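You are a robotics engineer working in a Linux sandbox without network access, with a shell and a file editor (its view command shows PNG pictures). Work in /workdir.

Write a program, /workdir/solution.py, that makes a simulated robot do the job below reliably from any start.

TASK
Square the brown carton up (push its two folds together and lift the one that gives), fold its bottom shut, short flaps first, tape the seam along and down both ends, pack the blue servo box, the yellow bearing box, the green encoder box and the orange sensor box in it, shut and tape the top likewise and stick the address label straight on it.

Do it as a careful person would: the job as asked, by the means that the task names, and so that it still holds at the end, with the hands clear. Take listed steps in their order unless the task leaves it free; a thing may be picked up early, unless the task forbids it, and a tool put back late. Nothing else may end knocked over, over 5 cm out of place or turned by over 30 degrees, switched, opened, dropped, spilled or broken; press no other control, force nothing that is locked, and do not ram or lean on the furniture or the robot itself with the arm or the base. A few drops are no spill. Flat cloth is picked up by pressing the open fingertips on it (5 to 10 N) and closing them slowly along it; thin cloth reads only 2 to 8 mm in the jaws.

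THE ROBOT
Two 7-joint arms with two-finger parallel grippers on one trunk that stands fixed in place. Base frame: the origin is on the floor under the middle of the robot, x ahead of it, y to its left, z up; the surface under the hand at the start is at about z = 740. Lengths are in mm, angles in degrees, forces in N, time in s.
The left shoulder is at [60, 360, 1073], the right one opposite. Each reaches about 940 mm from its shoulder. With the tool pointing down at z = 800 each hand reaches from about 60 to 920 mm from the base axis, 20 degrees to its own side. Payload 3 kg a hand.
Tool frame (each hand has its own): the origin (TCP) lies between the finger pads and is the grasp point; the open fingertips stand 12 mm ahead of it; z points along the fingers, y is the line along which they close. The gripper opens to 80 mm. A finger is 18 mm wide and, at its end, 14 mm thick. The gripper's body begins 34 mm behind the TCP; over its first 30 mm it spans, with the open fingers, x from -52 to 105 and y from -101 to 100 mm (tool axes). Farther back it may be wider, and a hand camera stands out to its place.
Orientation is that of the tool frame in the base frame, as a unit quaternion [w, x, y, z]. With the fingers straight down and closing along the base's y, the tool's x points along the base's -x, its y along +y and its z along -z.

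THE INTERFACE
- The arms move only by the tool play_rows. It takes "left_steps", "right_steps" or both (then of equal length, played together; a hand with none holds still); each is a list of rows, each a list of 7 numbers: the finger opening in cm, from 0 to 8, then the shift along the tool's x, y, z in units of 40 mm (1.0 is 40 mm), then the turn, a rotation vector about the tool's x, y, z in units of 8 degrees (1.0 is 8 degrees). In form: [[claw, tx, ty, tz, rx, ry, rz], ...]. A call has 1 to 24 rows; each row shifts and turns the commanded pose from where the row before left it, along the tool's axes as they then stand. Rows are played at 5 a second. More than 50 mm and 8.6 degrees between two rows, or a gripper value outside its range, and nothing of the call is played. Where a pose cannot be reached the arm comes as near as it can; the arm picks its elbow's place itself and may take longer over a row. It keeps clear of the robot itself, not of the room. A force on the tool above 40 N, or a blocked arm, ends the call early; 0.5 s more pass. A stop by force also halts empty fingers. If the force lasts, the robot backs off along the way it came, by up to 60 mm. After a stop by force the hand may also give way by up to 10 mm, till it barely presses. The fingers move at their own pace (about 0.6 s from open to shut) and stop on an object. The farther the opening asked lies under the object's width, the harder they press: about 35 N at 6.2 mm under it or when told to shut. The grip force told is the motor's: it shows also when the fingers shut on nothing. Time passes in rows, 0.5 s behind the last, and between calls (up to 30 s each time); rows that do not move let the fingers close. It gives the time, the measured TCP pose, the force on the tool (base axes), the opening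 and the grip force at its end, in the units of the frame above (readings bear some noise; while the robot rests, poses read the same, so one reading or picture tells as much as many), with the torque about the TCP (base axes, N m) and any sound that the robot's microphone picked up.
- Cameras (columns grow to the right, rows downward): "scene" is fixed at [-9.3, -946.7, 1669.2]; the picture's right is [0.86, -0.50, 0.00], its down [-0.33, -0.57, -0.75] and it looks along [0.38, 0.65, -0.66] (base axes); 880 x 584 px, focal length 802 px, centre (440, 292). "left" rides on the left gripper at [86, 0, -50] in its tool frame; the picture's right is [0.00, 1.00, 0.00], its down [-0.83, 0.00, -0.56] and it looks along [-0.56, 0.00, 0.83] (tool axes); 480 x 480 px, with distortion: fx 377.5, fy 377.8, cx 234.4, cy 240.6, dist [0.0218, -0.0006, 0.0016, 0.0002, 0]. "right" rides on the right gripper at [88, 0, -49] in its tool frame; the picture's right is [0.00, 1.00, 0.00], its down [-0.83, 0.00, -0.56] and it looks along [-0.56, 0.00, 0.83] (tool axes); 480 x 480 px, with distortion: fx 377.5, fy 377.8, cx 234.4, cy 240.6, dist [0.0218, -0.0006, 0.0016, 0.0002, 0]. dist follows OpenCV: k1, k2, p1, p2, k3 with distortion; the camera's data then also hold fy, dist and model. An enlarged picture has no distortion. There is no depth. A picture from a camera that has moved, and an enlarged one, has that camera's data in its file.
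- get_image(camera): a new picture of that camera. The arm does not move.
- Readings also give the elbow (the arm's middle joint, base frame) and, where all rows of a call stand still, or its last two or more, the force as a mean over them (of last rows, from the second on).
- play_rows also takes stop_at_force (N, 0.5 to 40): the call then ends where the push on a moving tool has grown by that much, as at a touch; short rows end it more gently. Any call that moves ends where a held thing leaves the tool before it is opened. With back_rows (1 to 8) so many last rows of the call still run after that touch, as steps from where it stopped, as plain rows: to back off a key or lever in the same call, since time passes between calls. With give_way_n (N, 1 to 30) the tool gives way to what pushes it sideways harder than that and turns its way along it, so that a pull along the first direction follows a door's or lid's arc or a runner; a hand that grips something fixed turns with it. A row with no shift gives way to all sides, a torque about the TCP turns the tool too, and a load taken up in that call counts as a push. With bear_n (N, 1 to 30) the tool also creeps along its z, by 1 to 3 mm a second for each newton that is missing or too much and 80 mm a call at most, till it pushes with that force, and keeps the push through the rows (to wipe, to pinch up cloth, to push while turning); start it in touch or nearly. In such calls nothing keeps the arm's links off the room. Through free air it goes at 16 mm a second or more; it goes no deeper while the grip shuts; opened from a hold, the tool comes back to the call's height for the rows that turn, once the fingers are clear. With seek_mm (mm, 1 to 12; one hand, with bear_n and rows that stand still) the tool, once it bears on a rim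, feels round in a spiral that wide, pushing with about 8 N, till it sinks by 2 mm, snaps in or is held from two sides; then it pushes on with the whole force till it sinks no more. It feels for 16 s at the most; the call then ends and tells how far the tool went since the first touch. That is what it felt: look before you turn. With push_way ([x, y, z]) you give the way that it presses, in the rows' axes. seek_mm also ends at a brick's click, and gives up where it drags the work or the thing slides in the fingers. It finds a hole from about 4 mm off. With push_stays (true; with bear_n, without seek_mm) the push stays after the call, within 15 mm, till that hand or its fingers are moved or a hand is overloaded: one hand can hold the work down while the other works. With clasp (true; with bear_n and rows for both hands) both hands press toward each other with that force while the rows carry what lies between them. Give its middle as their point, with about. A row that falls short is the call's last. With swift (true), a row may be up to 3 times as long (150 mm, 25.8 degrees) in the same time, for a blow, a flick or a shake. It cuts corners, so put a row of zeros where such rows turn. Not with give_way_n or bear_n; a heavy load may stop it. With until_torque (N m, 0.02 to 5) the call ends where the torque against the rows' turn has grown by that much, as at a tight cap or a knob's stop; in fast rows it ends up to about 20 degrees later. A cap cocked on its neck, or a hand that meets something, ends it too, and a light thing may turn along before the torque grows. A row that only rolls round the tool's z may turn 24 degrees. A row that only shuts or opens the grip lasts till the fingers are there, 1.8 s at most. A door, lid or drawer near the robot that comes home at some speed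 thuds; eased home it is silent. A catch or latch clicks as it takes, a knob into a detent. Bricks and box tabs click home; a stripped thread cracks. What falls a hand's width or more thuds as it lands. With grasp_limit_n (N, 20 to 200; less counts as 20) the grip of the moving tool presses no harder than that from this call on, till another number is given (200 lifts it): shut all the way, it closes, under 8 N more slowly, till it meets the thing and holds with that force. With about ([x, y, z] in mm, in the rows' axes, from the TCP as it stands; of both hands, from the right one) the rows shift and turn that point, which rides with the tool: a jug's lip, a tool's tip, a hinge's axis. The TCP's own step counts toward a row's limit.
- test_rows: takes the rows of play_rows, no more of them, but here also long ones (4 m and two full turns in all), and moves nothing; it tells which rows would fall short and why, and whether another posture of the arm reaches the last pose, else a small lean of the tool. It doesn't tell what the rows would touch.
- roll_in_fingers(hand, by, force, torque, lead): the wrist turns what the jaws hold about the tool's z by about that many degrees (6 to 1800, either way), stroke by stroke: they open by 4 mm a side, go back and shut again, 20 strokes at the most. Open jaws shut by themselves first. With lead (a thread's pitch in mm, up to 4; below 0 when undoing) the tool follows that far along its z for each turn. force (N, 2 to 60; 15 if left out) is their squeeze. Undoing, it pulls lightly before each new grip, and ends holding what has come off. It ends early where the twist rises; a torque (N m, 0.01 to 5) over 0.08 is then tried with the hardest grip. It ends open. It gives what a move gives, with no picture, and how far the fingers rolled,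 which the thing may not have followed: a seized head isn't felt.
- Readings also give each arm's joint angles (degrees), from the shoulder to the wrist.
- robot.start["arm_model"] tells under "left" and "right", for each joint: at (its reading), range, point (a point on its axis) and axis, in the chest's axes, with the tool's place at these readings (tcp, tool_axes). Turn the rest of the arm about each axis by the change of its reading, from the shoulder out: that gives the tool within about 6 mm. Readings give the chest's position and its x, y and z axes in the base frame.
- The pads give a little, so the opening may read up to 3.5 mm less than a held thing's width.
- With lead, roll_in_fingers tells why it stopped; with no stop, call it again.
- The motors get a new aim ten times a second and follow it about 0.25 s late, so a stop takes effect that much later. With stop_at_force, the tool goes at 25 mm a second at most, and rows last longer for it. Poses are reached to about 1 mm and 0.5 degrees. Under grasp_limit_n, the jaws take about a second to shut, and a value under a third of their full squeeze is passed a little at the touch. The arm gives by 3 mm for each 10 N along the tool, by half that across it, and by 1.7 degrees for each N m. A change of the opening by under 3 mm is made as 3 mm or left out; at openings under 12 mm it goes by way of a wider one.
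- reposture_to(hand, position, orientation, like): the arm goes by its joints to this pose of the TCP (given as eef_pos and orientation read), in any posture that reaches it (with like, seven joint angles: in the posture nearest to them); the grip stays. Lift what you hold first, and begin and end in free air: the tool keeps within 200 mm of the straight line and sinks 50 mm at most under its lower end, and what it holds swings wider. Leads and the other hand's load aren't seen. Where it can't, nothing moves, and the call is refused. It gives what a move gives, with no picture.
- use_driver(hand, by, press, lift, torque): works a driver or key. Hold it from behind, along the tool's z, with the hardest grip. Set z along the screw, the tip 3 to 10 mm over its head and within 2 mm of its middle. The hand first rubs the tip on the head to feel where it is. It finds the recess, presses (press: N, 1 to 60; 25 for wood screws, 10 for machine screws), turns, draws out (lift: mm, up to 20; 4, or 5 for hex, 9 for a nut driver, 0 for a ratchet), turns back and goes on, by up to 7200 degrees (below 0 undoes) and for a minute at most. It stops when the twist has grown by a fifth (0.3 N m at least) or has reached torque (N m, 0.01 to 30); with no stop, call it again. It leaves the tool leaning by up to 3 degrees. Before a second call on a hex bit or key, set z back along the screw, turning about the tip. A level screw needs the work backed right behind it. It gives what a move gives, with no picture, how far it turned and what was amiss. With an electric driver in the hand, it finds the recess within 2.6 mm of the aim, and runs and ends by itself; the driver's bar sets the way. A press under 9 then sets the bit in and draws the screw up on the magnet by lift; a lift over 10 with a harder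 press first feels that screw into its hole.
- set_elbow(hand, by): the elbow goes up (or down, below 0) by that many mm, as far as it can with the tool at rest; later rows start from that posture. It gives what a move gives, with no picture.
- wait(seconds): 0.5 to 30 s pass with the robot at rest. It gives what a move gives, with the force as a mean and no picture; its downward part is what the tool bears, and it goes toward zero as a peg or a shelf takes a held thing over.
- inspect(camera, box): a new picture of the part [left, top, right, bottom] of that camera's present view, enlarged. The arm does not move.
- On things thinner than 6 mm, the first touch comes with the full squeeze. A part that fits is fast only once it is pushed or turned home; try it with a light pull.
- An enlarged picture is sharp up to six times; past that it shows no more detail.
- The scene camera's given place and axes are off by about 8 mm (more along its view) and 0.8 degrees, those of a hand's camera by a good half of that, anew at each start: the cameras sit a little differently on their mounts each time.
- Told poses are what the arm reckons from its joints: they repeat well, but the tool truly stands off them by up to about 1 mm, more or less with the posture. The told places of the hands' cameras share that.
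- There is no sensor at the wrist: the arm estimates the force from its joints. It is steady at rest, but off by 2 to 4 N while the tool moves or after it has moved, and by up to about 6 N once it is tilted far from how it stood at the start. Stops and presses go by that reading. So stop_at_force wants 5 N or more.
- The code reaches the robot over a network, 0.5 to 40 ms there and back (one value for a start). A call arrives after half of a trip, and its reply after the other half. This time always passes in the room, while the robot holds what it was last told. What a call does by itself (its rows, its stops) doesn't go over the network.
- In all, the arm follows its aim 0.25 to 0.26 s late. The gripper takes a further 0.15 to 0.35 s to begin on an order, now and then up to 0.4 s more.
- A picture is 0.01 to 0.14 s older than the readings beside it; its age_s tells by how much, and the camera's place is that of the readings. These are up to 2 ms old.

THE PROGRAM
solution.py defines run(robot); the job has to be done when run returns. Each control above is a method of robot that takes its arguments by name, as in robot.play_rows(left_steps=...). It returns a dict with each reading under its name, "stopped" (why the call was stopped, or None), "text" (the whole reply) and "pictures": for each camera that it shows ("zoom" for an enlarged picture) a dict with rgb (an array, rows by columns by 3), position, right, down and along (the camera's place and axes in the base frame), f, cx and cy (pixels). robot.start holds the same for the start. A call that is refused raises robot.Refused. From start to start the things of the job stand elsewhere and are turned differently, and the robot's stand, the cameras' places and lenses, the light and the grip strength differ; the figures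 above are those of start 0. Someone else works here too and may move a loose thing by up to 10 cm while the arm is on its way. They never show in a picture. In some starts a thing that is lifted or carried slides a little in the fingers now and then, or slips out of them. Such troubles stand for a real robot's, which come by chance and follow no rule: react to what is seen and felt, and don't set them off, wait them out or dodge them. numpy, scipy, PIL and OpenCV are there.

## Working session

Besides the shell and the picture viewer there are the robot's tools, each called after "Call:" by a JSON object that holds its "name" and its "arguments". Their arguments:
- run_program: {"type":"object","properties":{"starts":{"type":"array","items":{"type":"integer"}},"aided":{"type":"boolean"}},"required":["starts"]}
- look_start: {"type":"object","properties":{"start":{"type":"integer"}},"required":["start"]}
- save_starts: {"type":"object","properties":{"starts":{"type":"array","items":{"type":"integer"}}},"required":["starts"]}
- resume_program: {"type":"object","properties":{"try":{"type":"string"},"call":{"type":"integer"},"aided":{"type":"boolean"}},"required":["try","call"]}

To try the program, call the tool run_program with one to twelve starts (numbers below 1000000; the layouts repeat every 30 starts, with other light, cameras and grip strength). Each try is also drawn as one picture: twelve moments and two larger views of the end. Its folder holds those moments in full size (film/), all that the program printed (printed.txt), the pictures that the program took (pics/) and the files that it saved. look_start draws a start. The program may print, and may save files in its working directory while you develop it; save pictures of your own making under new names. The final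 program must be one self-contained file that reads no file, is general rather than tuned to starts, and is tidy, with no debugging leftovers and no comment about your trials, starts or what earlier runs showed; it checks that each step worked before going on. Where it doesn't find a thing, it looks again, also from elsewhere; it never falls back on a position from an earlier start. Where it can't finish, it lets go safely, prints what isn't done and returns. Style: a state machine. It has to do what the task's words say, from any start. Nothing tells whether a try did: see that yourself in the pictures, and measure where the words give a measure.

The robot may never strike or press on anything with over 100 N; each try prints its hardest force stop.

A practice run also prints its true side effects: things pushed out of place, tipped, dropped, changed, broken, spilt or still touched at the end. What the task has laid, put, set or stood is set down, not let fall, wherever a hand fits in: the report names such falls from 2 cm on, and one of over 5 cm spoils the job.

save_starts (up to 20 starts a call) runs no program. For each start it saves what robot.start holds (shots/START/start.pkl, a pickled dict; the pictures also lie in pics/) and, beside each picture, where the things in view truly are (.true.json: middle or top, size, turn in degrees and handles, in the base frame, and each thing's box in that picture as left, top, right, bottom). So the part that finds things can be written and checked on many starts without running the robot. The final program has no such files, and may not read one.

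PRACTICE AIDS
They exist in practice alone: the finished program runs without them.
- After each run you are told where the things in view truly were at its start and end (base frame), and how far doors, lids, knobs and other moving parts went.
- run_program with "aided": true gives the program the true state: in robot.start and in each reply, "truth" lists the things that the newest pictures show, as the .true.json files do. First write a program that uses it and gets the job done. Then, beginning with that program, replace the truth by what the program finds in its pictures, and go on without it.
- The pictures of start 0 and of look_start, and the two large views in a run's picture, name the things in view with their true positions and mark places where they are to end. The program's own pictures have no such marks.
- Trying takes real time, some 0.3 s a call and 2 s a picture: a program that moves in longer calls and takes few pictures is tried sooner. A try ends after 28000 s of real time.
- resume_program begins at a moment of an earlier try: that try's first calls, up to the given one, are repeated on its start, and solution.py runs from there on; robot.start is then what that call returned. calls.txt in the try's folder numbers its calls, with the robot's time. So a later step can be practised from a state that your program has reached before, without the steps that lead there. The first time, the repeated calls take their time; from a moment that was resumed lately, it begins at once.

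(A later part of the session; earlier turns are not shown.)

```bash
cd /workdir && cat src/sight.py
```

```text
# ---------------------------------------------------------------- cameras

COLOURS = {"red": (1, 10, 0.5), "orange": (20, 5, 0.68), "yellow": (42, 7, 0.68),    # hue, its spread, least saturation
           "green": (125, 25, 0.35), "blue": (219, 14, 0.5)}


class View:
    """A hand camera's picture, with the camera's place and colours put right."""

    def __init__(self, picture, mount=np.zeros(6), gains=np.ones(3)):
        self.picture, self.gains = picture, gains
        self.rgb = np.asarray(picture["rgb"], np.uint8)
        self.focal = vec(picture["f"], picture.get("fy", picture["f"]))
        self.middle = vec(picture["cx"], picture["cy"])
        self.dist = vec(*picture.get("dist", [0] * 5))
        self.place(mount)

    def place(self, mount):
        told = np.column_stack([self.picture[axis] for axis in ("right", "down", "along")])
        self.axes = told @ Rotation.from_rotvec(np.radians(mount[3:])).as_matrix()
        self.eye = vec(*self.picture["position"]) + told @ mount[:3]

    def project(self, points):
        q = (points - self.eye) @ self.axes
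        xy = np.clip(q[..., :2] / np.maximum(q[..., 2:], 1), -2, 2)
        k1, k2, p1, p2, _ = self.dist
        r2 = (xy * xy).sum(-1, keepdims=True)
        skew = 2 * (xy @ vec(p2, p1))[..., None]
        return (xy * (1 + r2 * (k1 + r2 * k2) + skew) + r2 * vec(p2, p1)) * self.focal + self.middle

    def bearings(self, pixels):
        """Unit rays through pixels, in the camera's axes."""
        matrix = np.array([[self.focal[0], 0, self.middle[0]], [0, self.focal[1], self.middle[1]], [0, 0, 1]])
        xy = cv2.undistortPoints(np.array(pixels, float).reshape(-1, 1, 2), matrix, self.dist).reshape(-1, 2)
        rays = np.column_stack([xy, np.ones(len(xy))])
        return rays / np.linalg.norm(rays, axis=1, keepdims=True)

    def on_level(self, pixels, z):
        rays = self.bearings(pixels) @ self.axes.T
        return self.eye + rays * (z - self.eye[2]) / np.minimum(rays[:, 2:], -1e-3)

    def clear(self, pixels):
        """Which pixels lie in the picture and off the open fingers."""
        u, v = pixels[..., 0], pixels[..., 1]
        return (u > 4) & (u < 475) & (v > 4) & (v < 475) & ((v < 335) | (abs(u - 237) < 105))

    def mask(self, colour):
        smooth = cv2.GaussianBlur((self.rgb * self.gains).astype(np.float32), (0, 0), 1)
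        hue, saturation, value = cv2.split(cv2.cvtColor(smooth, cv2.COLOR_RGB2HSV))
        if colour == "white":
            return (saturation < 0.22) & (value > 1.1 * np.median(value))
        middle, spread, least = COLOURS[colour]
        return (abs(wrap(hue - middle)) < spread) & (saturation > least) & (value > 40)

    def patches(self, colour):
        """The middle pixels of the largest patches of a colour."""
        mask = cv2.morphologyEx(self.mask(colour).astype(np.uint8), cv2.MORPH_CLOSE, np.ones((7, 7)))
        contours = sorted(cv2.findContours(mask, cv2.RETR_EXTERNAL, cv2.CHAIN_APPROX_SIMPLE)[0], key=cv2.contourArea)
        return [cv2.minAreaRect(c)[0] for c in contours[::-1][:6] if cv2.contourArea(c) > 120]


def colour_gains(views):
    """The gains that give the wood of the table its own colour in these views."""
    pixels = np.concatenate([view.rgb[::4, ::4].reshape(-1, 3) for view in views]) + 1.0
    tints = pixels / pixels[:, 1:2]
    wood = (tints[:, 0] > 1.02) & (abs(tints[:, 2] - 0.66) < 0.26) & (pixels[:, 1] > 50)
    return vec(1.24, 1, 0.66) / np.median(tints[wood], axis=0)


def mount_errors(views):
    """How each camera sits off its told place, from features that several views share.

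    views: pairs of a hand and a View. Gives a shift and a turn in the camera's axes for each hand.
    """
    sift = cv2.SIFT_create(contrastThreshold=0.02, enable_precise_upscale=True)
    features = []
    for _, view in views:
        keys, marks = sift.detectAndCompute(cv2.cvtColor(view.rgb, cv2.COLOR_RGB2GRAY), None)
        pixels = np.array([key.pt for key in keys])
        keep = view.clear(pixels)
        features.append((view.bearings(pixels[keep]), marks[keep]))
    pairs = []
    for i in range(len(views)):
        for j in range(i):
            found = cv2.BFMatcher().knnMatch(features[i][1], features[j][1], k=2)
            good = [a for a, b in found if a.distance < 0.75 * b.distance]
            pairs.append((i, j, features[i][0][[m.queryIdx for m in good]], features[j][0][[m.trainIdx for m in good]]))

    def misses(mounts):
        for hand, view in views:
            view.place(mounts.reshape(2, 6)[HANDS.index(hand)])
        out = []
        for i, j, rays_i, rays_j in pairs:
            a, b = views[i][1], views[j][1]
            base = unit(b.eye - a.eye)
            normal_a, normal_b = np.cross(base, rays_i @ a.axes.T), np.cross(base, rays_j @ b.axes.T)
            size = np.sqrt((normal_a ** 2).sum(1) + (normal_b ** 2).sum(1))
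            out.append((normal_a * (rays_j @ b.axes.T)).sum(1) / size * a.focal[0])
        return np.concatenate(out)

    spread = np.tile([3, 3, 3, 0.3, 0.3, 0.3], 2)
    mounts = np.zeros(12)
    for scale in (8, 3, 1, 0.6, 0.6):
        weight = 1 / (1 + (misses(mounts) / scale) ** 2)
        mounts = least_squares(lambda m: np.r_[misses(m) * weight / max(scale, 2), m / spread], mounts).x
    agreeing = int((abs(misses(mounts)) < 1).sum())
    return dict(zip(HANDS, mounts.reshape(2, 6))), agreeing


# ---------------------------------------------------------------- the things

SHORT_HINGE, LONG_HINGE, LID = 47.5, 51.0, 53.0    # heights over the middle of the walls
END, SIDE = 112.0, 82.0                            # from the middle to the short and the long walls
SURE, LIKELY = 0.5, 0.36                           # shares of a shape's edges that show in the pictures
BOX_SIZES = {"green": (62, 42, 34), "blue": (70, 45, 40), "orange": (48, 48, 36), "yellow": (52, 52, 28)}
GUN_HUB, ROLLER, GUN_NOSE = vec(124.5, 25.5, 24.5), vec(229.5, -34, 0), vec(240.5, -34, -26)
FEEDER_TOP = TABLE + 75.5


@dataclass
class Carton:
    """The carton as seen. stance is "lying" (flat too), "bottom up", "on end" or "upright".

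    Lying, heading runs from its left fold to its right one and shear is its walls' angle.
    Standing, heading runs along the seam and flaps are the angles of the upper flaps, 0 when
    straight and 90 when shut: the short ones ahead and behind, the long ones left and right.
    """
    stance: str
    x: float
    y: float
    heading: float
    shear: float = 90.0
    flaps: tuple = (0.0, 0.0, 0.0, 0.0)

    @property
    def centre(self):
        height = {"lying": 3 + 80 * sind(self.shear), "bottom up": 131, "on end": 114, "upright": 52.5}
        return vec(self.x, self.y, TABLE + height[self.stance])

    def point(self, ahead, left, up):
        return self.centre + way(self.heading) * ahead + way(self.heading + 90) * left + Z * up

    def near(self, station, distance, angle):
        x, y, heading = station
        return math.hypot(self.x - x, self.y - y) < distance and abs(wrap(self.heading - heading)) < angle

    def holds(self, thing):
        """Whether a thing lies between the walls."""
        return all(abs((thing.centre - self.centre) @ rot(Z, self.heading)) < (END - 10, SIDE - 10, SHORT_HINGE))

    def moved(self, x, y, turn):
        return replace(self, x=self.x + x, y=self.y + y, heading=self.heading + turn)

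    def with_flap(self, which, angle):
        return replace(self, flaps=(*self.flaps[:which], angle, *self.flaps[which + 1:]))

    def shape(self):
        """The outer faces of the walls and flaps, and their edges."""
        ahead, left = way(self.heading), way(self.heading + 90)
        length, width, tube, lower = {
            "lying": (ahead, ahead * cosd(self.shear) + Z * sind(self.shear), left, 0),
            "on end": (Z, left, ahead, 90),
            "bottom up": (ahead, left, Z, 0),
            "upright": (ahead, left, Z, 90)}[self.stance]
        panels, edges = [], []
        for i, upper in enumerate(self.flaps):
            along, half, toward, hinge = (width, 80, length, SHORT_HINGE) if i < 2 else (length, 110, width, LONG_HINGE)
            toward = toward * (1, -1)[i % 2]
            out = unit(toward - along * (toward @ along))
            middle = self.centre + toward * (190 - half) + out * 2
            span = along * (half + 3.5 * sind(self.shear))
            corner = middle + out * 1.5 - span - tube * hinge
            panels.append((corner, 2 * span, 2 * hinge * tube))
            if i >= 2:
                edges += [(p, p + 2 * hinge * tube) for p in (corner, corner + 2 * span)]
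            for end, angle in ((tube, upper), (-tube, lower)):
                flap = (end * cosd(angle) - out * sind(angle)) * 80.5
                root = middle + end * hinge + (out * cosd(angle) + end * sind(angle)) * 1.5
                a, b = root - along * (half - 1), root + along * (half - 1)
                panels.append((a, b - a, flap))
                edges += [(a, a + flap), (b, b + flap)]
                edges += [(a, b)] * int(abs(angle) > 25) + [(a + flap, b + flap)] * int(i < 2 or angle < 90)
        return panels, edges


@dataclass
class Solid:
    """A rigid thing: a block of this size, with further edges (marks) given in its own axes."""
    centre: np.ndarray
    axes: np.ndarray
    size: np.ndarray
    marks: list

    @property
    def heading(self):
        return heading_of(self.axes[:, 0])

    @property
    def top(self):
        return self.centre[2] + abs(self.axes[2]) @ self.size / 2

    def moved(self, x, y, turn):
        return replace(self, centre=self.centre + vec(x, y, 0), axes=rot(Z, turn) @ self.axes)

    def shape(self):
        sides = (self.axes * self.size).T
        corner = self.centre - sides.sum(0) / 2
        panels, edges = [], [self.centre + mark @ self.axes.T for mark in self.marks]
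        for a, b, c in (np.roll(sides, i, axis=0) for i in range(3)):
            panels += [(corner, a, b), (corner + c, a, b)]
            edges += [(p, p + c) for p in (corner, corner + a, corner + b, corner + a + b)]
        return panels, edges

    def distance(self, points):
        """How far points are from the block; below 0 inside it."""
        beyond = abs((points - self.centre) @ self.axes) - self.size / 2
        return np.linalg.norm(np.maximum(beyond, 0), axis=-1) + np.minimum(beyond.max(-1), 0)


def loop(points):
    points = np.array(points, float)
    return list(np.stack([points, np.roll(points, 1, axis=0)], axis=1))


def circle(x, y, z, radius):
    return loop([vec(x, y, z) + way(angle) * radius for angle in range(0, 360, 20)])


def rectangle(x, y, z):
    return loop([(x, y, z), (x, -y, z), (-x, -y, z), (-x, y, z)])


def box_model(name):
    size = vec(*BOX_SIZES[name])
    return Solid(np.zeros(3), np.eye(3), size, rectangle(*size * vec(0.405, 0.325, 0.5)))


def gun_model():
    """The handle, with the rings of the roll and the roller. x runs toward the roller, z is up as it lies."""
    rings = circle(*GUN_HUB, 37) + circle(*GUN_HUB, 54.5) + circle(*ROLLER[:2], 25, 12.5)
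    return Solid(np.zeros(3), np.eye(3), vec(128, 21, 26), rings + rectangle(60, 6.5, 14))


# ---------------------------------------------------------------- fitting outlines

class Outlines:
    """For each pixel of a view and each of 12 directions, how far off the nearest edge of that direction is."""

    def __init__(self, view):
        self.view = view
        light = cv2.GaussianBlur(np.log(view.rgb.astype(np.float32) + 30), (0, 0), 0.9)
        tint = light - light.mean(2, keepdims=True)
        layers = np.dstack([light.mean(2), 1.5 * cv2.GaussianBlur(tint, (0, 0), 0.8)])
        dx, dy = (cv2.Sobel(layers, cv2.CV_32F, *order) / 8 for order in ((1, 0), (0, 1)))
        across = np.arctan2(2 * (dx * dy).sum(2), (dx * dx - dy * dy).sum(2)) / 2
        strength = np.sqrt((dx * dx + dy * dy).sum(2))
        slopes = [np.clip(strength * f(across) * 20000, -2e4, 2e4).astype(np.int16) for f in (np.cos, np.sin)]
        edges = cv2.Canny(*slopes, 300, 560, L2gradient=True) > 0
        self.distance = np.array([cv2.distanceTransform(
            (~edges | (abs(wrap(np.degrees(across) + 90 - 15 * k, 180)) > 17)).astype(np.uint8), cv2.DIST_L2, 5)
            for k in range(12)])

    def gaps(self, points, tangents):
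        """How many pixels off the picture shows edges like those at these points, and which points are in sight."""
        pixels = self.view.project(points)
        run = self.view.project(points + tangents) - pixels
        k = np.rint(np.degrees(np.arctan2(run[..., 1], run[..., 0])) / 15).astype(int) % 12
        u, v = np.moveaxis(np.clip(pixels, 0, 478), -1, 0)
        i, j = v.astype(int), u.astype(int)
        upper, lower = (self.distance[k, row, j] * (j + 1 - u) + self.distance[k, row, j + 1] * (u - j) for row in (i, i + 1))
        return upper * (i + 1 - v) + lower * (v - i), self.view.clear(pixels)

    def support(self, points, tangents, blur):
        """From 0 to 1, how well the picture shows edges at these points. Points out of sight get 0.3."""
        gaps, in_sight = self.gaps(points, tangents)
        return np.where(in_sight, 1 / (1 + (gaps / blur) ** 2), 0.3)


def seen_edges(shape, eye, spacing):
    """Points on those edges of a shape that none of its panels hides from the eye, and their directions.

    shape: the panels, each as a corner and two sides, and the edges, each as its two ends.
    """
    panels, edges = (np.array(part) for part in shape)
    points, tangents = [], []
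    for a, b in edges:
        count = max(1, round(np.linalg.norm(b - a) / spacing))
        points.append(a + (b - a) * (np.arange(count)[:, None] + 0.5) / count)
        tangents.append(np.tile(unit(b - a), (count, 1)))
    points, tangents = np.concatenate(points), np.concatenate(tangents)
    into = np.linalg.inv(np.stack([panels[:, 1], panels[:, 2], np.cross(panels[:, 1], panels[:, 2])], axis=2))
    start = np.einsum("pij,npj->npi", into, points[:, None] - panels[:, 0])
    rays = (eye - points) / np.linalg.norm(eye - points, axis=1, keepdims=True)
    rays = np.einsum("pij,nj->npi", into, rays)
    reach = -start[..., 2] / (rays[..., 2] + 1e-15)
    hit = start[..., :2] + rays[..., :2] * reach[..., None]
    hidden = ((reach > 1) & (abs(hit - 0.5) < 0.5).all(2)).any(1)
    return points[~hidden], tangents[~hidden]


def evidence(outlines, shape):
    """How much speaks for a shape, in mm of edge, and the share of its edges in sight that show."""
    gaps = [each.gaps(*seen_edges(shape, each.view.eye, 4)) for each in outlines]
    support = np.concatenate([1 / (1 + (gap[in_sight] / 1.5) ** 2) for gap, in_sight in gaps])
    return 4 * (support - 0.3).sum(), support.sum() / max(len(support), 30)


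def best_moves(outlines, shape, middle, step, reach, swing, count=1):
    """Tries a shape at a grid of level shifts and of turns about its middle. Gives the best, as (x, y, turn)."""
    size = np.linalg.norm(np.array(shape[1]) - middle, axis=2).max()
    shifts = np.arange(-(reach // step), reach // step + 1) * step
    turns = np.linspace(-swing, swing, 2 * math.ceil(math.radians(swing) * size * 0.6 / step) + 1)
    grid = np.stack(np.meshgrid(shifts, shifts, [0], indexing="ij"), axis=-1)
    score = np.zeros((len(turns), len(shifts), len(shifts)))
    for each in outlines:
        points, tangents = seen_edges(shape, each.view.eye, min(4 + 2.5 * step, size / 5))
        blur = max(1.5, 0.7 * step * each.view.focal[0] / np.linalg.norm(middle - each.view.eye))
        for i, turn in enumerate(turns):
            r = rot(Z, turn)
            score[i] += each.support(middle + (points - middle) @ r.T + grid, tangents @ r.T, blur).sum(-1)
    peaks = np.argwhere(score == maximum_filter(score, 3))
    peaks = sorted(peaks, key=lambda at: -score[tuple(at)])[:count]
    return [(shifts[j], shifts[k], turns[i]) for i, j, k in peaks]


def fitted(outlines, thing, steps):
    """The thing, moved by ever finer steps till its edges lie best on those of the pictures."""
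    for step in steps:
        swing = math.degrees(4 * step / np.linalg.norm(np.array(thing.shape()[1]) - thing.centre, axis=2).max())
        thing = thing.moved(*best_moves(outlines, thing.shape(), thing.centre, step, 3 * step, swing)[0])
    return thing


def find_carton(views, guesses):
    """The carton that explains the pictures best. The first guess is tried where it stands; failing that,
    all are searched for."""
    outlines = [Outlines(view) for view in views]

    def worth(carton):
        return evidence(outlines, carton.shape())[0]

    def refined(carton):
        expected = carton.flaps
        for steps in ((3, 1.5), (1, 0.4)):
            carton = fitted(outlines, carton, steps)
            if carton.stance == "lying" and carton.shear > 3:
                carton = max((replace(carton, shear=max(2, carton.shear + d)) for d in range(-8, 9)), key=worth)
            elif carton.stance in ("bottom up", "upright"):
                for i in (2, 3, 0, 1):
                    angles = range(-70, 91, 2) if steps[0] > 1 else np.arange(-3, 4) + min(carton.flaps[i], 87)
                    carton = max((carton.with_flap(i, angle) for angle in angles if i < 2 or not 62 < angle < 90),
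                                 key=lambda c: worth(c) - min(abs(c.flaps[i] - expected[i]), 25))
        return carton

    found = [refined(guesses[0])]
    if evidence(outlines, found[0].shape())[1] < SURE:
        rough = [fitted(outlines, guess.moved(*move), (3, 1.5)) for guess in guesses
                 for move in best_moves(outlines, guess.shape(), guess.centre, 8, 128, 36, count=3)]
        found += map(refined, sorted(rough, key=worth)[-3:])
    best = max(found, key=worth)
    return best if evidence(outlines, best.shape())[1] > LIKELY else None


def snugged(outlines, solid):
    """The solid, shifted and turned in all directions till its edges lie best on those of the pictures."""
    def changed(by):
        return replace(solid, centre=solid.centre + by[:3], axes=Rotation.from_rotvec(by[3:] / 40).as_matrix() @ solid.axes)

    def misses(by):
        now = changed(by - 50)
        gaps = [each.gaps(now.centre + points @ now.axes.T, tangents @ now.axes.T)[0]
                for each, (points, tangents) in zip(outlines, edges)]
        return np.concatenate(gaps + [0.1 * (by - 50)])

    for scale in (3, 1.5, 0.8):
        edges = []
        for each in outlines:
            points, tangents = seen_edges(solid.shape(), each.view.eye, 4)
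            keep = each.view.clear(each.view.project(points))
            edges.append(((points[keep] - solid.centre) @ solid.axes, tangents[keep] @ solid.axes))
        fit = least_squares(misses, np.full(6, 50.0), loss="cauchy", f_scale=scale, diff_step=0.006, max_nfev=25)
        solid = changed(fit.x - 50)
    return solid


def best_solid(outlines, seeds, swing, free=False):
    """Searches round each seed. Gives the best fit if enough of it shows; free lets it rise and tip too."""
    found = [fitted(outlines, seed.moved(*move), (1.2, 0.4)) for seed in seeds
             for move in best_moves(outlines, seed.shape(), seed.centre, 3, 15, swing, count=2)]
    found = [snugged(outlines, solid) for solid in found] if free else found
    best = max(found, key=lambda solid: evidence(outlines, solid.shape())[0], default=None)
    return best if best and evidence(outlines, best.shape())[1] > SURE else None


def find_gun(view):
    """The gun as it lies on the table, from its red handle and hub."""
    seeds, level = [], TABLE + 29
    patches = view.patches("red")[:3]
    for hub, handle in itertools.permutations(patches, 2):
        hub, handle = view.on_level([hub], level + GUN_HUB[2])[0], view.on_level([handle], level + 14)[0]
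        if abs(np.linalg.norm(hub - handle) - np.linalg.norm(GUN_HUB)) < 35:
            axes = rot(Z, heading_of(hub - handle) - heading_of(GUN_HUB))
            seeds.append(replace(gun_model(), centre=hub - axes @ GUN_HUB, axes=axes))
    return best_solid([Outlines(view)], seeds, 8)


def find_label(views, spot, reach):
    """The address label, lying flat at the height of a spot and within reach of it."""
    middles = []
    for view in views:
        for pixel in view.patches("white"):
            middle = view.on_level([pixel], spot[2])[0]
            if np.linalg.norm(middle - spot) < reach and all(np.linalg.norm(middle - m) > 8 for m in middles):
                middles.append(middle)
    seeds = [Solid(middle, np.eye(3), vec(75, 50, 0.1), []) for middle in middles]
    label = best_solid([Outlines(view) for view in views], seeds, 90)
    return label and replace(label, axes=rot(Z, wrap(label.heading, 180)))


def find_box(outlines, name):
    """A box that two of the views show, on whichever face it lies."""
    rays = [(each.view.eye, each.view.axes @ bearing) for each in outlines
            for middle in each.view.patches(name)[:2] for bearing in each.view.bearings([middle])]
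    tops = []
    for (a, u), (b, v) in itertools.combinations(rays, 2):
        (s, t), *_ = np.linalg.lstsq(np.column_stack([u, -v]), b - a, rcond=None)
        top = (a + u * s + b + v * t) / 2
        if np.linalg.norm(a + u * s - top) < 8 and abs(top[2] - TABLE - 60) < 55:
            tops.append(top)
    if not tops:
        return None
    top = min(tops, key=lambda p: sum(min(np.linalg.norm(p - q), 30) for q in tops))
    seeds = []
    for axes in (np.eye(3), rot(X, 90), rot(Y, 90)):
        box = replace(box_model(name), axes=axes)
        seeds += [replace(box, centre=at_height(top, max(top[2] + more - box.top, TABLE + box.top))) for more in (0, 8)]
    return best_solid(outlines, seeds, 90, free=True)


def taped_places(view, carton, places):
    """Which places of the seam, each given as (ahead, up), are redder in the view than the card beside them."""
    points = np.array([[carton.point(ahead, left, up) for left in (-44, -38, -12, -4, 4, 12, 38, 44)] for ahead, up in places])
    light = np.log(cv2.GaussianBlur(view.rgb.astype(np.float32), (0, 0), 1.2) + 8)
    redness = cv2.remap(light[..., 0] - light[..., 1], view.project(points).astype(np.float32), None, cv2.INTER_LINEAR)
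    return redness[:, 2:6].mean(1) - redness[:, [0, 1, 6, 7]].mean(1) > 0.07
```

```bash
cd /workdir && cat src/devhead.py src/devtail.py; cat off.py; cat rs.py; cat t4.py; cat lg.sh
```

```text
# ======== DEV overlay (logging, dumps) ========
import builtins, pickle, time, traceback
np.set_printoptions(precision=1,suppress=True,linewidth=200)
def log(*a):
    with open('log.txt','a') as f: builtins.print(*a,file=f)
DEV=dict(n=0,tag='',truth={},calls=0,verbose=True)
def note_truth(r):
    if r.get('truth'):
        DEV['truth']={t['name'].replace('brown carton ',''):t for t in r['truth']}
def flapstate():
    t=DEV['truth']
    return ' '.join(''.join(w[0] for w in n.split())+'=%g'%t[n]['now'] for n in sorted(t) if 'now' in t[n] and abs(t[n]['now'])>.5)
_play,_settle,_grip=Arms.play,Arms.settle,Arms.grip
def _line(s,hs,what):
    note_truth(s.reply)
    for k in s.reply:
        if 'joints allow' not in k and not k.startswith(('left_','right_','chest','hardest')) and k not in('clock','stopped','text','pictures','truth','stops so far'): log('  ??',k,str(s.reply[k])[:200])
    if s.reply['stopped']: log('  stopped:',s.reply['stopped'][:200])
    fr=traceback.extract_stack()[:-2]
    who=[f for f in fr if f.name not in('go','both','shift','play','<lambda>')][-1]
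    for h in hs:
        p,R=s.pose(h)
        log('%.1f'%s.reply['clock'],'%s:%d'%(who.name,who.lineno),what+h[0],np.round(s.aim[h][0]).astype(int),'e',p-s.aim[h][0],'F',s.force(h),'op',s.opening(h),*(['gf',s.reply[h+'_gripper_force']] if what=='G' else []),'q',np.round(s.reply[h+'_joint angles']).astype(int).tolist())
def play(s,paths,*a,**k):
    try: return _play(s,paths,*a,**k)
    finally: _line(s,paths,'')
def settle(s,h,*a,**k):
    try: return _settle(s,h,*a,**k)
    finally: _line(s,[h],'S')
def grip(s,h,*a,**k):
    try: return _grip(s,h,*a,**k)
    finally: _line(s,[h],'G')
def picture(s,hand):
    r=s.robot.get_image(camera=hand); pic=r['pictures'][hand]; note_truth(r)
    DEV['n']+=1
    meta={k:v for k,v in pic.items() if k!='rgb'}
    with open('v%03d.pkl'%DEV['n'],'wb') as f:
        pickle.dump(dict(meta=meta,png=cv2.imencode('.png',pic['rgb'])[1].tobytes(),hand=hand,tag=DEV['tag'],truth=r.get('truth'),pose=s.pose(hand),opening=s.opening(hand),other=s.pose([h for h in HANDS if h!=hand][0])),f)
    return pic
Arms.play,Arms.settle,Arms.grip,Arms.picture=play,settle,grip,picture

class Counting:
    def __init__(s,robot): s.robot=robot; s.start=robot.start; s.Refused=robot.Refused
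    def __getattr__(s,name):
        f=getattr(s.robot,name)
        def call(**k):
            try: r=f(**k)
            except s.robot.Refused as e: log('  REFUSED',name,str(e)[:200]); raise
            DEV['calls']+=1
            if 'left_eef_pos' in r: DEV['moved']=DEV['calls']
            return r
        return call
_view=Job.view
def view(s,hand):
    v=_view(s,hand); v.T=dict(DEV['truth']); v.n=DEV['n']; return v
Job.view=view
def freeze(v):
    if isinstance(v,(Carton,Solid)): return ('@'+type(v).__name__,dict(v.__dict__))
    if isinstance(v,dict): return {k:freeze(x) for k,x in v.items()}
    if isinstance(v,(list,tuple)): return type(v)(freeze(x) for x in v)
    return v
def thaw(v):
    if isinstance(v,tuple) and len(v)==2 and isinstance(v[0],str) and v[0][0]=='@': return globals()[v[0][1:]](**v[1])
    if isinstance(v,dict): return {k:thaw(x) for k,x in v.items()}
    if isinstance(v,(list,tuple)): return type(v)(thaw(x) for x in v)
    return v
class StopHere(Exception): pass
_step=Job.step
def step(s,state):
    DEV['tag']='calib' if state=='calibrate' else state; DEV['k']=DEV.get('k',0)+1; DEV['job']=s
    log('== #%d'%DEV['k'],state,'t=%.0f'%s.arms.reply['clock'],'call',DEV.get('moved',0),'cpu %.0f'%time.process_time())
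    with open('state%03d.pkl'%DEV['k'],'wb') as f: pickle.dump(dict(job={k:freeze(v) for k,v in s.__dict__.items() if k!='arms'},state=state,aim=s.arms.aim,jaws=s.arms.jaws,call=DEV.get('moved',0),n=DEV['n'],k=DEV['k'],model=s.arms.model,chest=s.arms.chest),f)
    stop=globals().get('STOP_AT')
    if stop and eval(stop,dict(globals(),s=s,state=state,k=DEV['k'])): raise StopHere
    if state=='recover':
        DEV['recovers']=DEV.get('recovers',0)+1
        if DEV['recovers']>globals().get('MAX_RECOVER',99): s.view('left'); s.view('right'); raise StopHere
    return _step(s,state)
Job.step=step
def print(*a): builtins.print(*a); log('  PRINT',*a)
def run(robot):
    robot=Counting(robot); state='calibrate'
    if 'RESUME' in globals():
        import base64
        d=pickle.loads(base64.b64decode(RESUME)); robot.start=dict(robot.start,arm_model=d['model']); robot.start['chest position']=d['chest']
    job=Job(robot)
    if 'RESUME' in globals():
        job.__dict__.update({k:thaw(v) for k,v in d['job'].items()})
        job.arms.aim,job.arms.jaws=d['aim'],d['jaws']; DEV.update(calls=d['call'],moved=d['call'],n=d['n'],k=d['k']-1); state=globals().get('FORCE_STATE',d['state'])
    try: globals().get('experiment',Job.run)(job,state)
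    except StopHere: pass
def merged(views):
    T={}
    for v in views: T.update(v.T)
    return T
def true_carton(T,guess):
    P=lambda n: vec(*T[n]['pivot'])
    parts={n:t for n,t in T.items() if 'pivot' in t}
    k=T.get('brown carton')
    for end,stance in (('bottom','bottom up'),('top','upright')):
        fl={n.split()[0]:t for n,t in parts.items() if end+' flap' in n}
        zc=Carton(stance,0,0,0).centre[2]
        if ({'front','back'}<=set(fl) or {'left','right'}<=set(fl)) and all(abs(t['pivot'][2]-zc-49)<9 for t in fl.values()):
            pv={n:at_height(t['pivot'],0) for n,t in fl.items()}
            if 'front' in fl and 'back' in fl: c=(pv['front']+pv['back'])/2; h=heading_of(pv['front']-pv['back'])+90
            if 'left' in fl and 'right' in fl: c=(pv['left']+pv['right'])/2; h=heading_of(pv['left']-pv['right'])
            h=wrap(h-45,180)+45; ang=[90.]*4
            for n,t in fl.items():
                d=pv[n]-c; ang[int(np.argmax([d@way(h),-d@way(h),d@way(h+90),-d@way(h+90)]))]=t['now']
            return Carton(stance,c[0],c[1],h,90,tuple(ang))
    if 'right wall' in parts and abs(T['right wall']['axis'][2])<.2:
        w=-vec(*T['right wall']['axis']); u=np.cross(w,Z); sh=T['right wall']['now']
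        if abs(P('right wall')[2]-743)<6 and abs(wrap(heading_of(u)+90))<50:
            if sh<10 and 'back wall' in T: u=unit(at_height(P('back wall')-P('right wall'),0))
            c=P('right wall')+unit(u)*(80*cosd(sh)-110); return Carton('lying',c[0],c[1],heading_of(u),sh)
    if k and abs(k['centre'][2]-854)<6:
        w=[n for n in parts if n.endswith('wall')]; a=vec(*T[w[0]]['axis']); h=wrap(heading_of(a),180); kc=vec(*k['centre']); n=way(h+90)
        c=kc+n*82*np.sign((vec(*T[w[0]]['centre'])-kc)@n); return Carton('on end',c[0],c[1],h)
    log('  no truth',{n:(t.get('pivot'),t.get('now')) for n,t in parts.items()},k)
def fmt(c): return c and '%s %.1f %.1f h%.1f s%.0f %s'%(c.stance,c.x,c.y,c.heading,c.shear,np.round(c.flaps).astype(int).tolist())
def fs(b): return b and '%s h%.1f tilt %.0f'%(b.centre,b.heading,math.degrees(math.acos(min(1,abs(b.axes[2]).max()))))
def ft(T,name):
    t=[v for n,v in T.items() if n.startswith(name)]
    return t and '%s h%s tilt %s'%(t[0]['centre'],t[0].get('yaw'),t[0].get('tilt'))
_find_carton=find_carton
def find_carton(views,guesses):
    T=merged(views); t0=time.process_time()
    try: t=true_carton(T,guesses[0]) if T else None
    except Exception as e: t=None
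    with open('c%03d.pkl'%views[-1].n,'wb') as f: pickle.dump(dict(views=[v.n for v in views],guesses=[g.__dict__ for g in guesses],truth=t and t.__dict__),f)
    seen=_find_carton(views,guesses)
    log('  CARTON v%d'%views[-1].n,'seen',fmt(seen),'%.2f'%evidence([Outlines(v) for v in views],seen.shape())[1] if seen else '','| true',fmt(t),'| %.0fs'%(time.process_time()-t0))
    return seen
_find_gun,_find_box,_find_label,_closely,_taped=find_gun,find_box,find_label,Job.look_closely,taped_places
def share(views,b): return '%.2f'%evidence([Outlines(v) for v in views],b.shape())[1] if b else ''
def find_gun(view):
    g=_find_gun(view); t=view.T.get('red tape gun')
    log('  GUN v%d'%view.n,fs(g),share([view],g),'| true',t and (vec(*t['centre'])-88*way(t['yaw'])-17.5*way(t['yaw']+90),t['yaw'],t['tilt'])); return g
def find_box(outlines,name):
    b=_find_box(outlines,name); vs=[o.view for o in outlines]
    log('  BOX v%d'%vs[-1].n,name,fs(b),share(vs,b),'| true',ft(merged(vs),name)); return b
def find_label(vs,*a):
    b=_find_label(vs,*a); log('  LABEL v%d'%vs[-1].n,fs(b),share(vs,b),'| true',ft(merged(vs),'address label')); return b
def look_closely(s,thing,*a,**k):
    b=None
    try: b=_closely(s,thing,*a,**k); return b
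    finally: log('  CLOSE v%d'%DEV['n'],fs(thing),'->',fs(b))
Job.look_closely=look_closely
def taped_places(view,carton,places):
    r=_taped(view,carton,places); log('  TAPE v%d'%view.n,''.join('#' if x else '.' for x in r)); return r
# offline helpers: load the program's parts and dumped views
import pickle,glob,sys,os,time
import numpy as np, cv2
np.set_printoptions(precision=1,suppress=True,linewidth=200)
exec(open('/workdir/src/core.py').read()+open('/workdir/src/sight.py').read(),globals())
def load(run):
    d=sorted(glob.glob('/workdir/runs/'+run+'*'))[0]; out=[]
    for f in sorted(glob.glob(d+'/v*.pkl')):
        v=pickle.load(open(f,'rb')); v['pic']=dict(v['meta'],rgb=cv2.imdecode(np.frombuffer(v['png'],np.uint8),1)); v['file']=f
        v['T']={t['name'].replace('brown carton ',''):t for t in v['truth'] or []}; out.append(v)
    return out
def mounts_of(run,vs=None):
    d=sorted(glob.glob('/workdir/runs/'+run+'*'))[0]; f='/workdir/cal/%s.pkl'%d.split('_')[-1]
    if not os.path.exists(f):
        os.makedirs('/workdir/cal',exist_ok=True)
        pickle.dump(mount_errors([(v['hand'],View(v['pic'])) for v in (vs or load(run)) if v['tag']=='calib'])[0],open(f,'wb'))
    return pickle.load(open(f,'rb'))
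def gains_of(run,vs):
    d=sorted(glob.glob('/workdir/runs/'+run+'*'))[0]; f='/workdir/cal/g%s.pkl'%d.split('_')[-1]
    if not os.path.exists(f): pickle.dump({h:colour_gains([View(v['pic']) for v in vs if v['tag']=='calib' and v['hand']==h]) for h in HANDS},open(f,'wb'))
    return pickle.load(open(f,'rb'))
def views(run):
    vs=load(run); m=mounts_of(run,vs)
    G=gains_of(run,vs)
    for v in vs: v['view']=View(v['pic'],m[v['hand']],G[v['hand']])
    return vs
def ortho(view,o,ex,ey,xr,yr,res=0.5,grid=10):
    xs=np.arange(xr[0],xr[1],res); ys=np.arange(yr[1],yr[0],-res)
    P=np.array(o,float)+xs[None,:,None]*np.array(ex,float)+ys[:,None,None]*np.array(ey,float)
    uv=view.project(P).astype(np.float32); im=cv2.remap(view.rgb,uv[...,0],uv[...,1],cv2.INTER_CUBIC)
    if grid:
        ov=im.copy()
        for g in range(int(np.ceil(xr[0]/grid))*grid,int(xr[1]),grid):
            c=int(round((g-xr[0])/res)); cv2.line(ov,(c,0),(c,im.shape[0]),(0,255,255) if g%50==0 else (255,255,255),1)
        for g in range(int(np.ceil(yr[0]/grid))*grid,int(yr[1]),grid):
            c=int(round((yr[1]-g)/res)); cv2.line(ov,(0,c),(im.shape[1],c),(0,255,255) if g%50==0 else (255,255,255),1)
        im=cv2.addWeighted(ov,.3,im,.7,0)
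        for g in range(int(np.ceil(xr[0]/50))*50,int(xr[1]),50): cv2.putText(im,str(g),(int((g-xr[0])/res),12),0,.45,(255,255,0),1)
        for g in range(int(np.ceil(yr[0]/50))*50,int(yr[1]),50): cv2.putText(im,str(g),(0,int((yr[1]-g)/res)),0,.45,(255,255,0),1)
    return im
def show(ims,cols=3,w=None,f='/workdir/m.png'):
    if w: ims=[cv2.resize(i,(w,int(i.shape[0]*w/i.shape[1])),interpolation=cv2.INTER_AREA if w<i.shape[1] else cv2.INTER_CUBIC) for i in ims]
    H=max(i.shape[0] for i in ims); W=max(i.shape[1] for i in ims); M=np.zeros((H*((len(ims)+cols-1)//cols),W*min(cols,len(ims)),3),np.uint8)
    for k,i in enumerate(ims): M[k//cols*H:k//cols*H+i.shape[0],k%cols*W:k%cols*W+i.shape[1]]=i
    cv2.imwrite(f,M[...,::-1])
def cases(pat):
    for d in sorted(glob.glob('/workdir/runs/'+pat+'*')):
        name=os.path.basename(d); cs=sorted(glob.glob(d+'/c[0-9]*.pkl'))
        if not cs: continue
        vs={int(v['file'][-7:-4]):v for v in views(name)}
        for f in cs:
            c=pickle.load(open(f,'rb'))
            yield name+'/'+f[-7:-4],[vs[i]['view'] for i in c['views']],[Carton(**g) for g in c['guesses']],c['truth'] and Carton(**c['truth'])
def fmt(c): return c and '%s %.1f %.1f h%.1f s%.0f %s'%(c.stance,c.x,c.y,c.heading,c.shear,np.round(c.flaps).astype(int).tolist())
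def draw(view,shape,edges=True,zoom=1):
    O=Outlines(view); im=view.rgb.copy()
    if edges: im[O.distance.min(0)==0]=(255,255,255)
    im=cv2.resize(im,None,fx=zoom,fy=zoom,interpolation=cv2.INTER_NEAREST if edges else cv2.INTER_CUBIC)
    P,T=seen_edges(shape,view.eye,6); S=O.support(P,T,1.5)
    for (u,v),s in zip((view.project(P)+.5)*zoom-.5,S): cv2.circle(im,(int(round(u)),int(round(v))),1,(0,255,0) if s>.4 else (255,0,0),-1)
    return np.ascontiguousarray(np.rot90(im,2))
# rs.py run k [STOP_AT] [FORCE_STATE]: build a dev solution that resumes at state #k of a run
import sys,glob,pickle,base64,os,subprocess
d=glob.glob('/workdir/runs/'+sys.argv[1]+'*')[0]; raw=open(d+'/state%03d.pkl'%int(sys.argv[2]),'rb').read(); st=pickle.loads(raw)
subprocess.run(['/workdir/mk.sh',os.environ.get('MK','dev')])
with open('/workdir/solution.py','a') as f:
    f.write('\nRESUME=%r\n'%base64.b64encode(raw).decode())
    if len(sys.argv)>3 and sys.argv[3]: f.write('STOP_AT=%r\n'%sys.argv[3])
    if len(sys.argv)>4: f.write('FORCE_STATE=%r\n'%sys.argv[4])
print('try',os.path.basename(d),'call',st['call'],st['state'])
from off import *
ims=[]
for run in sys.argv[1:]:
    vs=[v for v in views(run) if v['tag']=='check_tape'][:2]
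    for v in vs: ims.append(np.ascontiguousarray(np.rot90(v['view'].rgb,2))[110:])
show(ims,4,330)
#!/bin/bash
# lg.sh [run prefix] : the main lines of a log
d=$(ls -d /workdir/runs/${1}* | tail -1); echo $d; grep -E '^==|^  [A-Za-z?]|^   roller' $d/log.txt | cut -c1-${2:-170}; tail -n 8 $d/printed.txt | cut -c1-250
```

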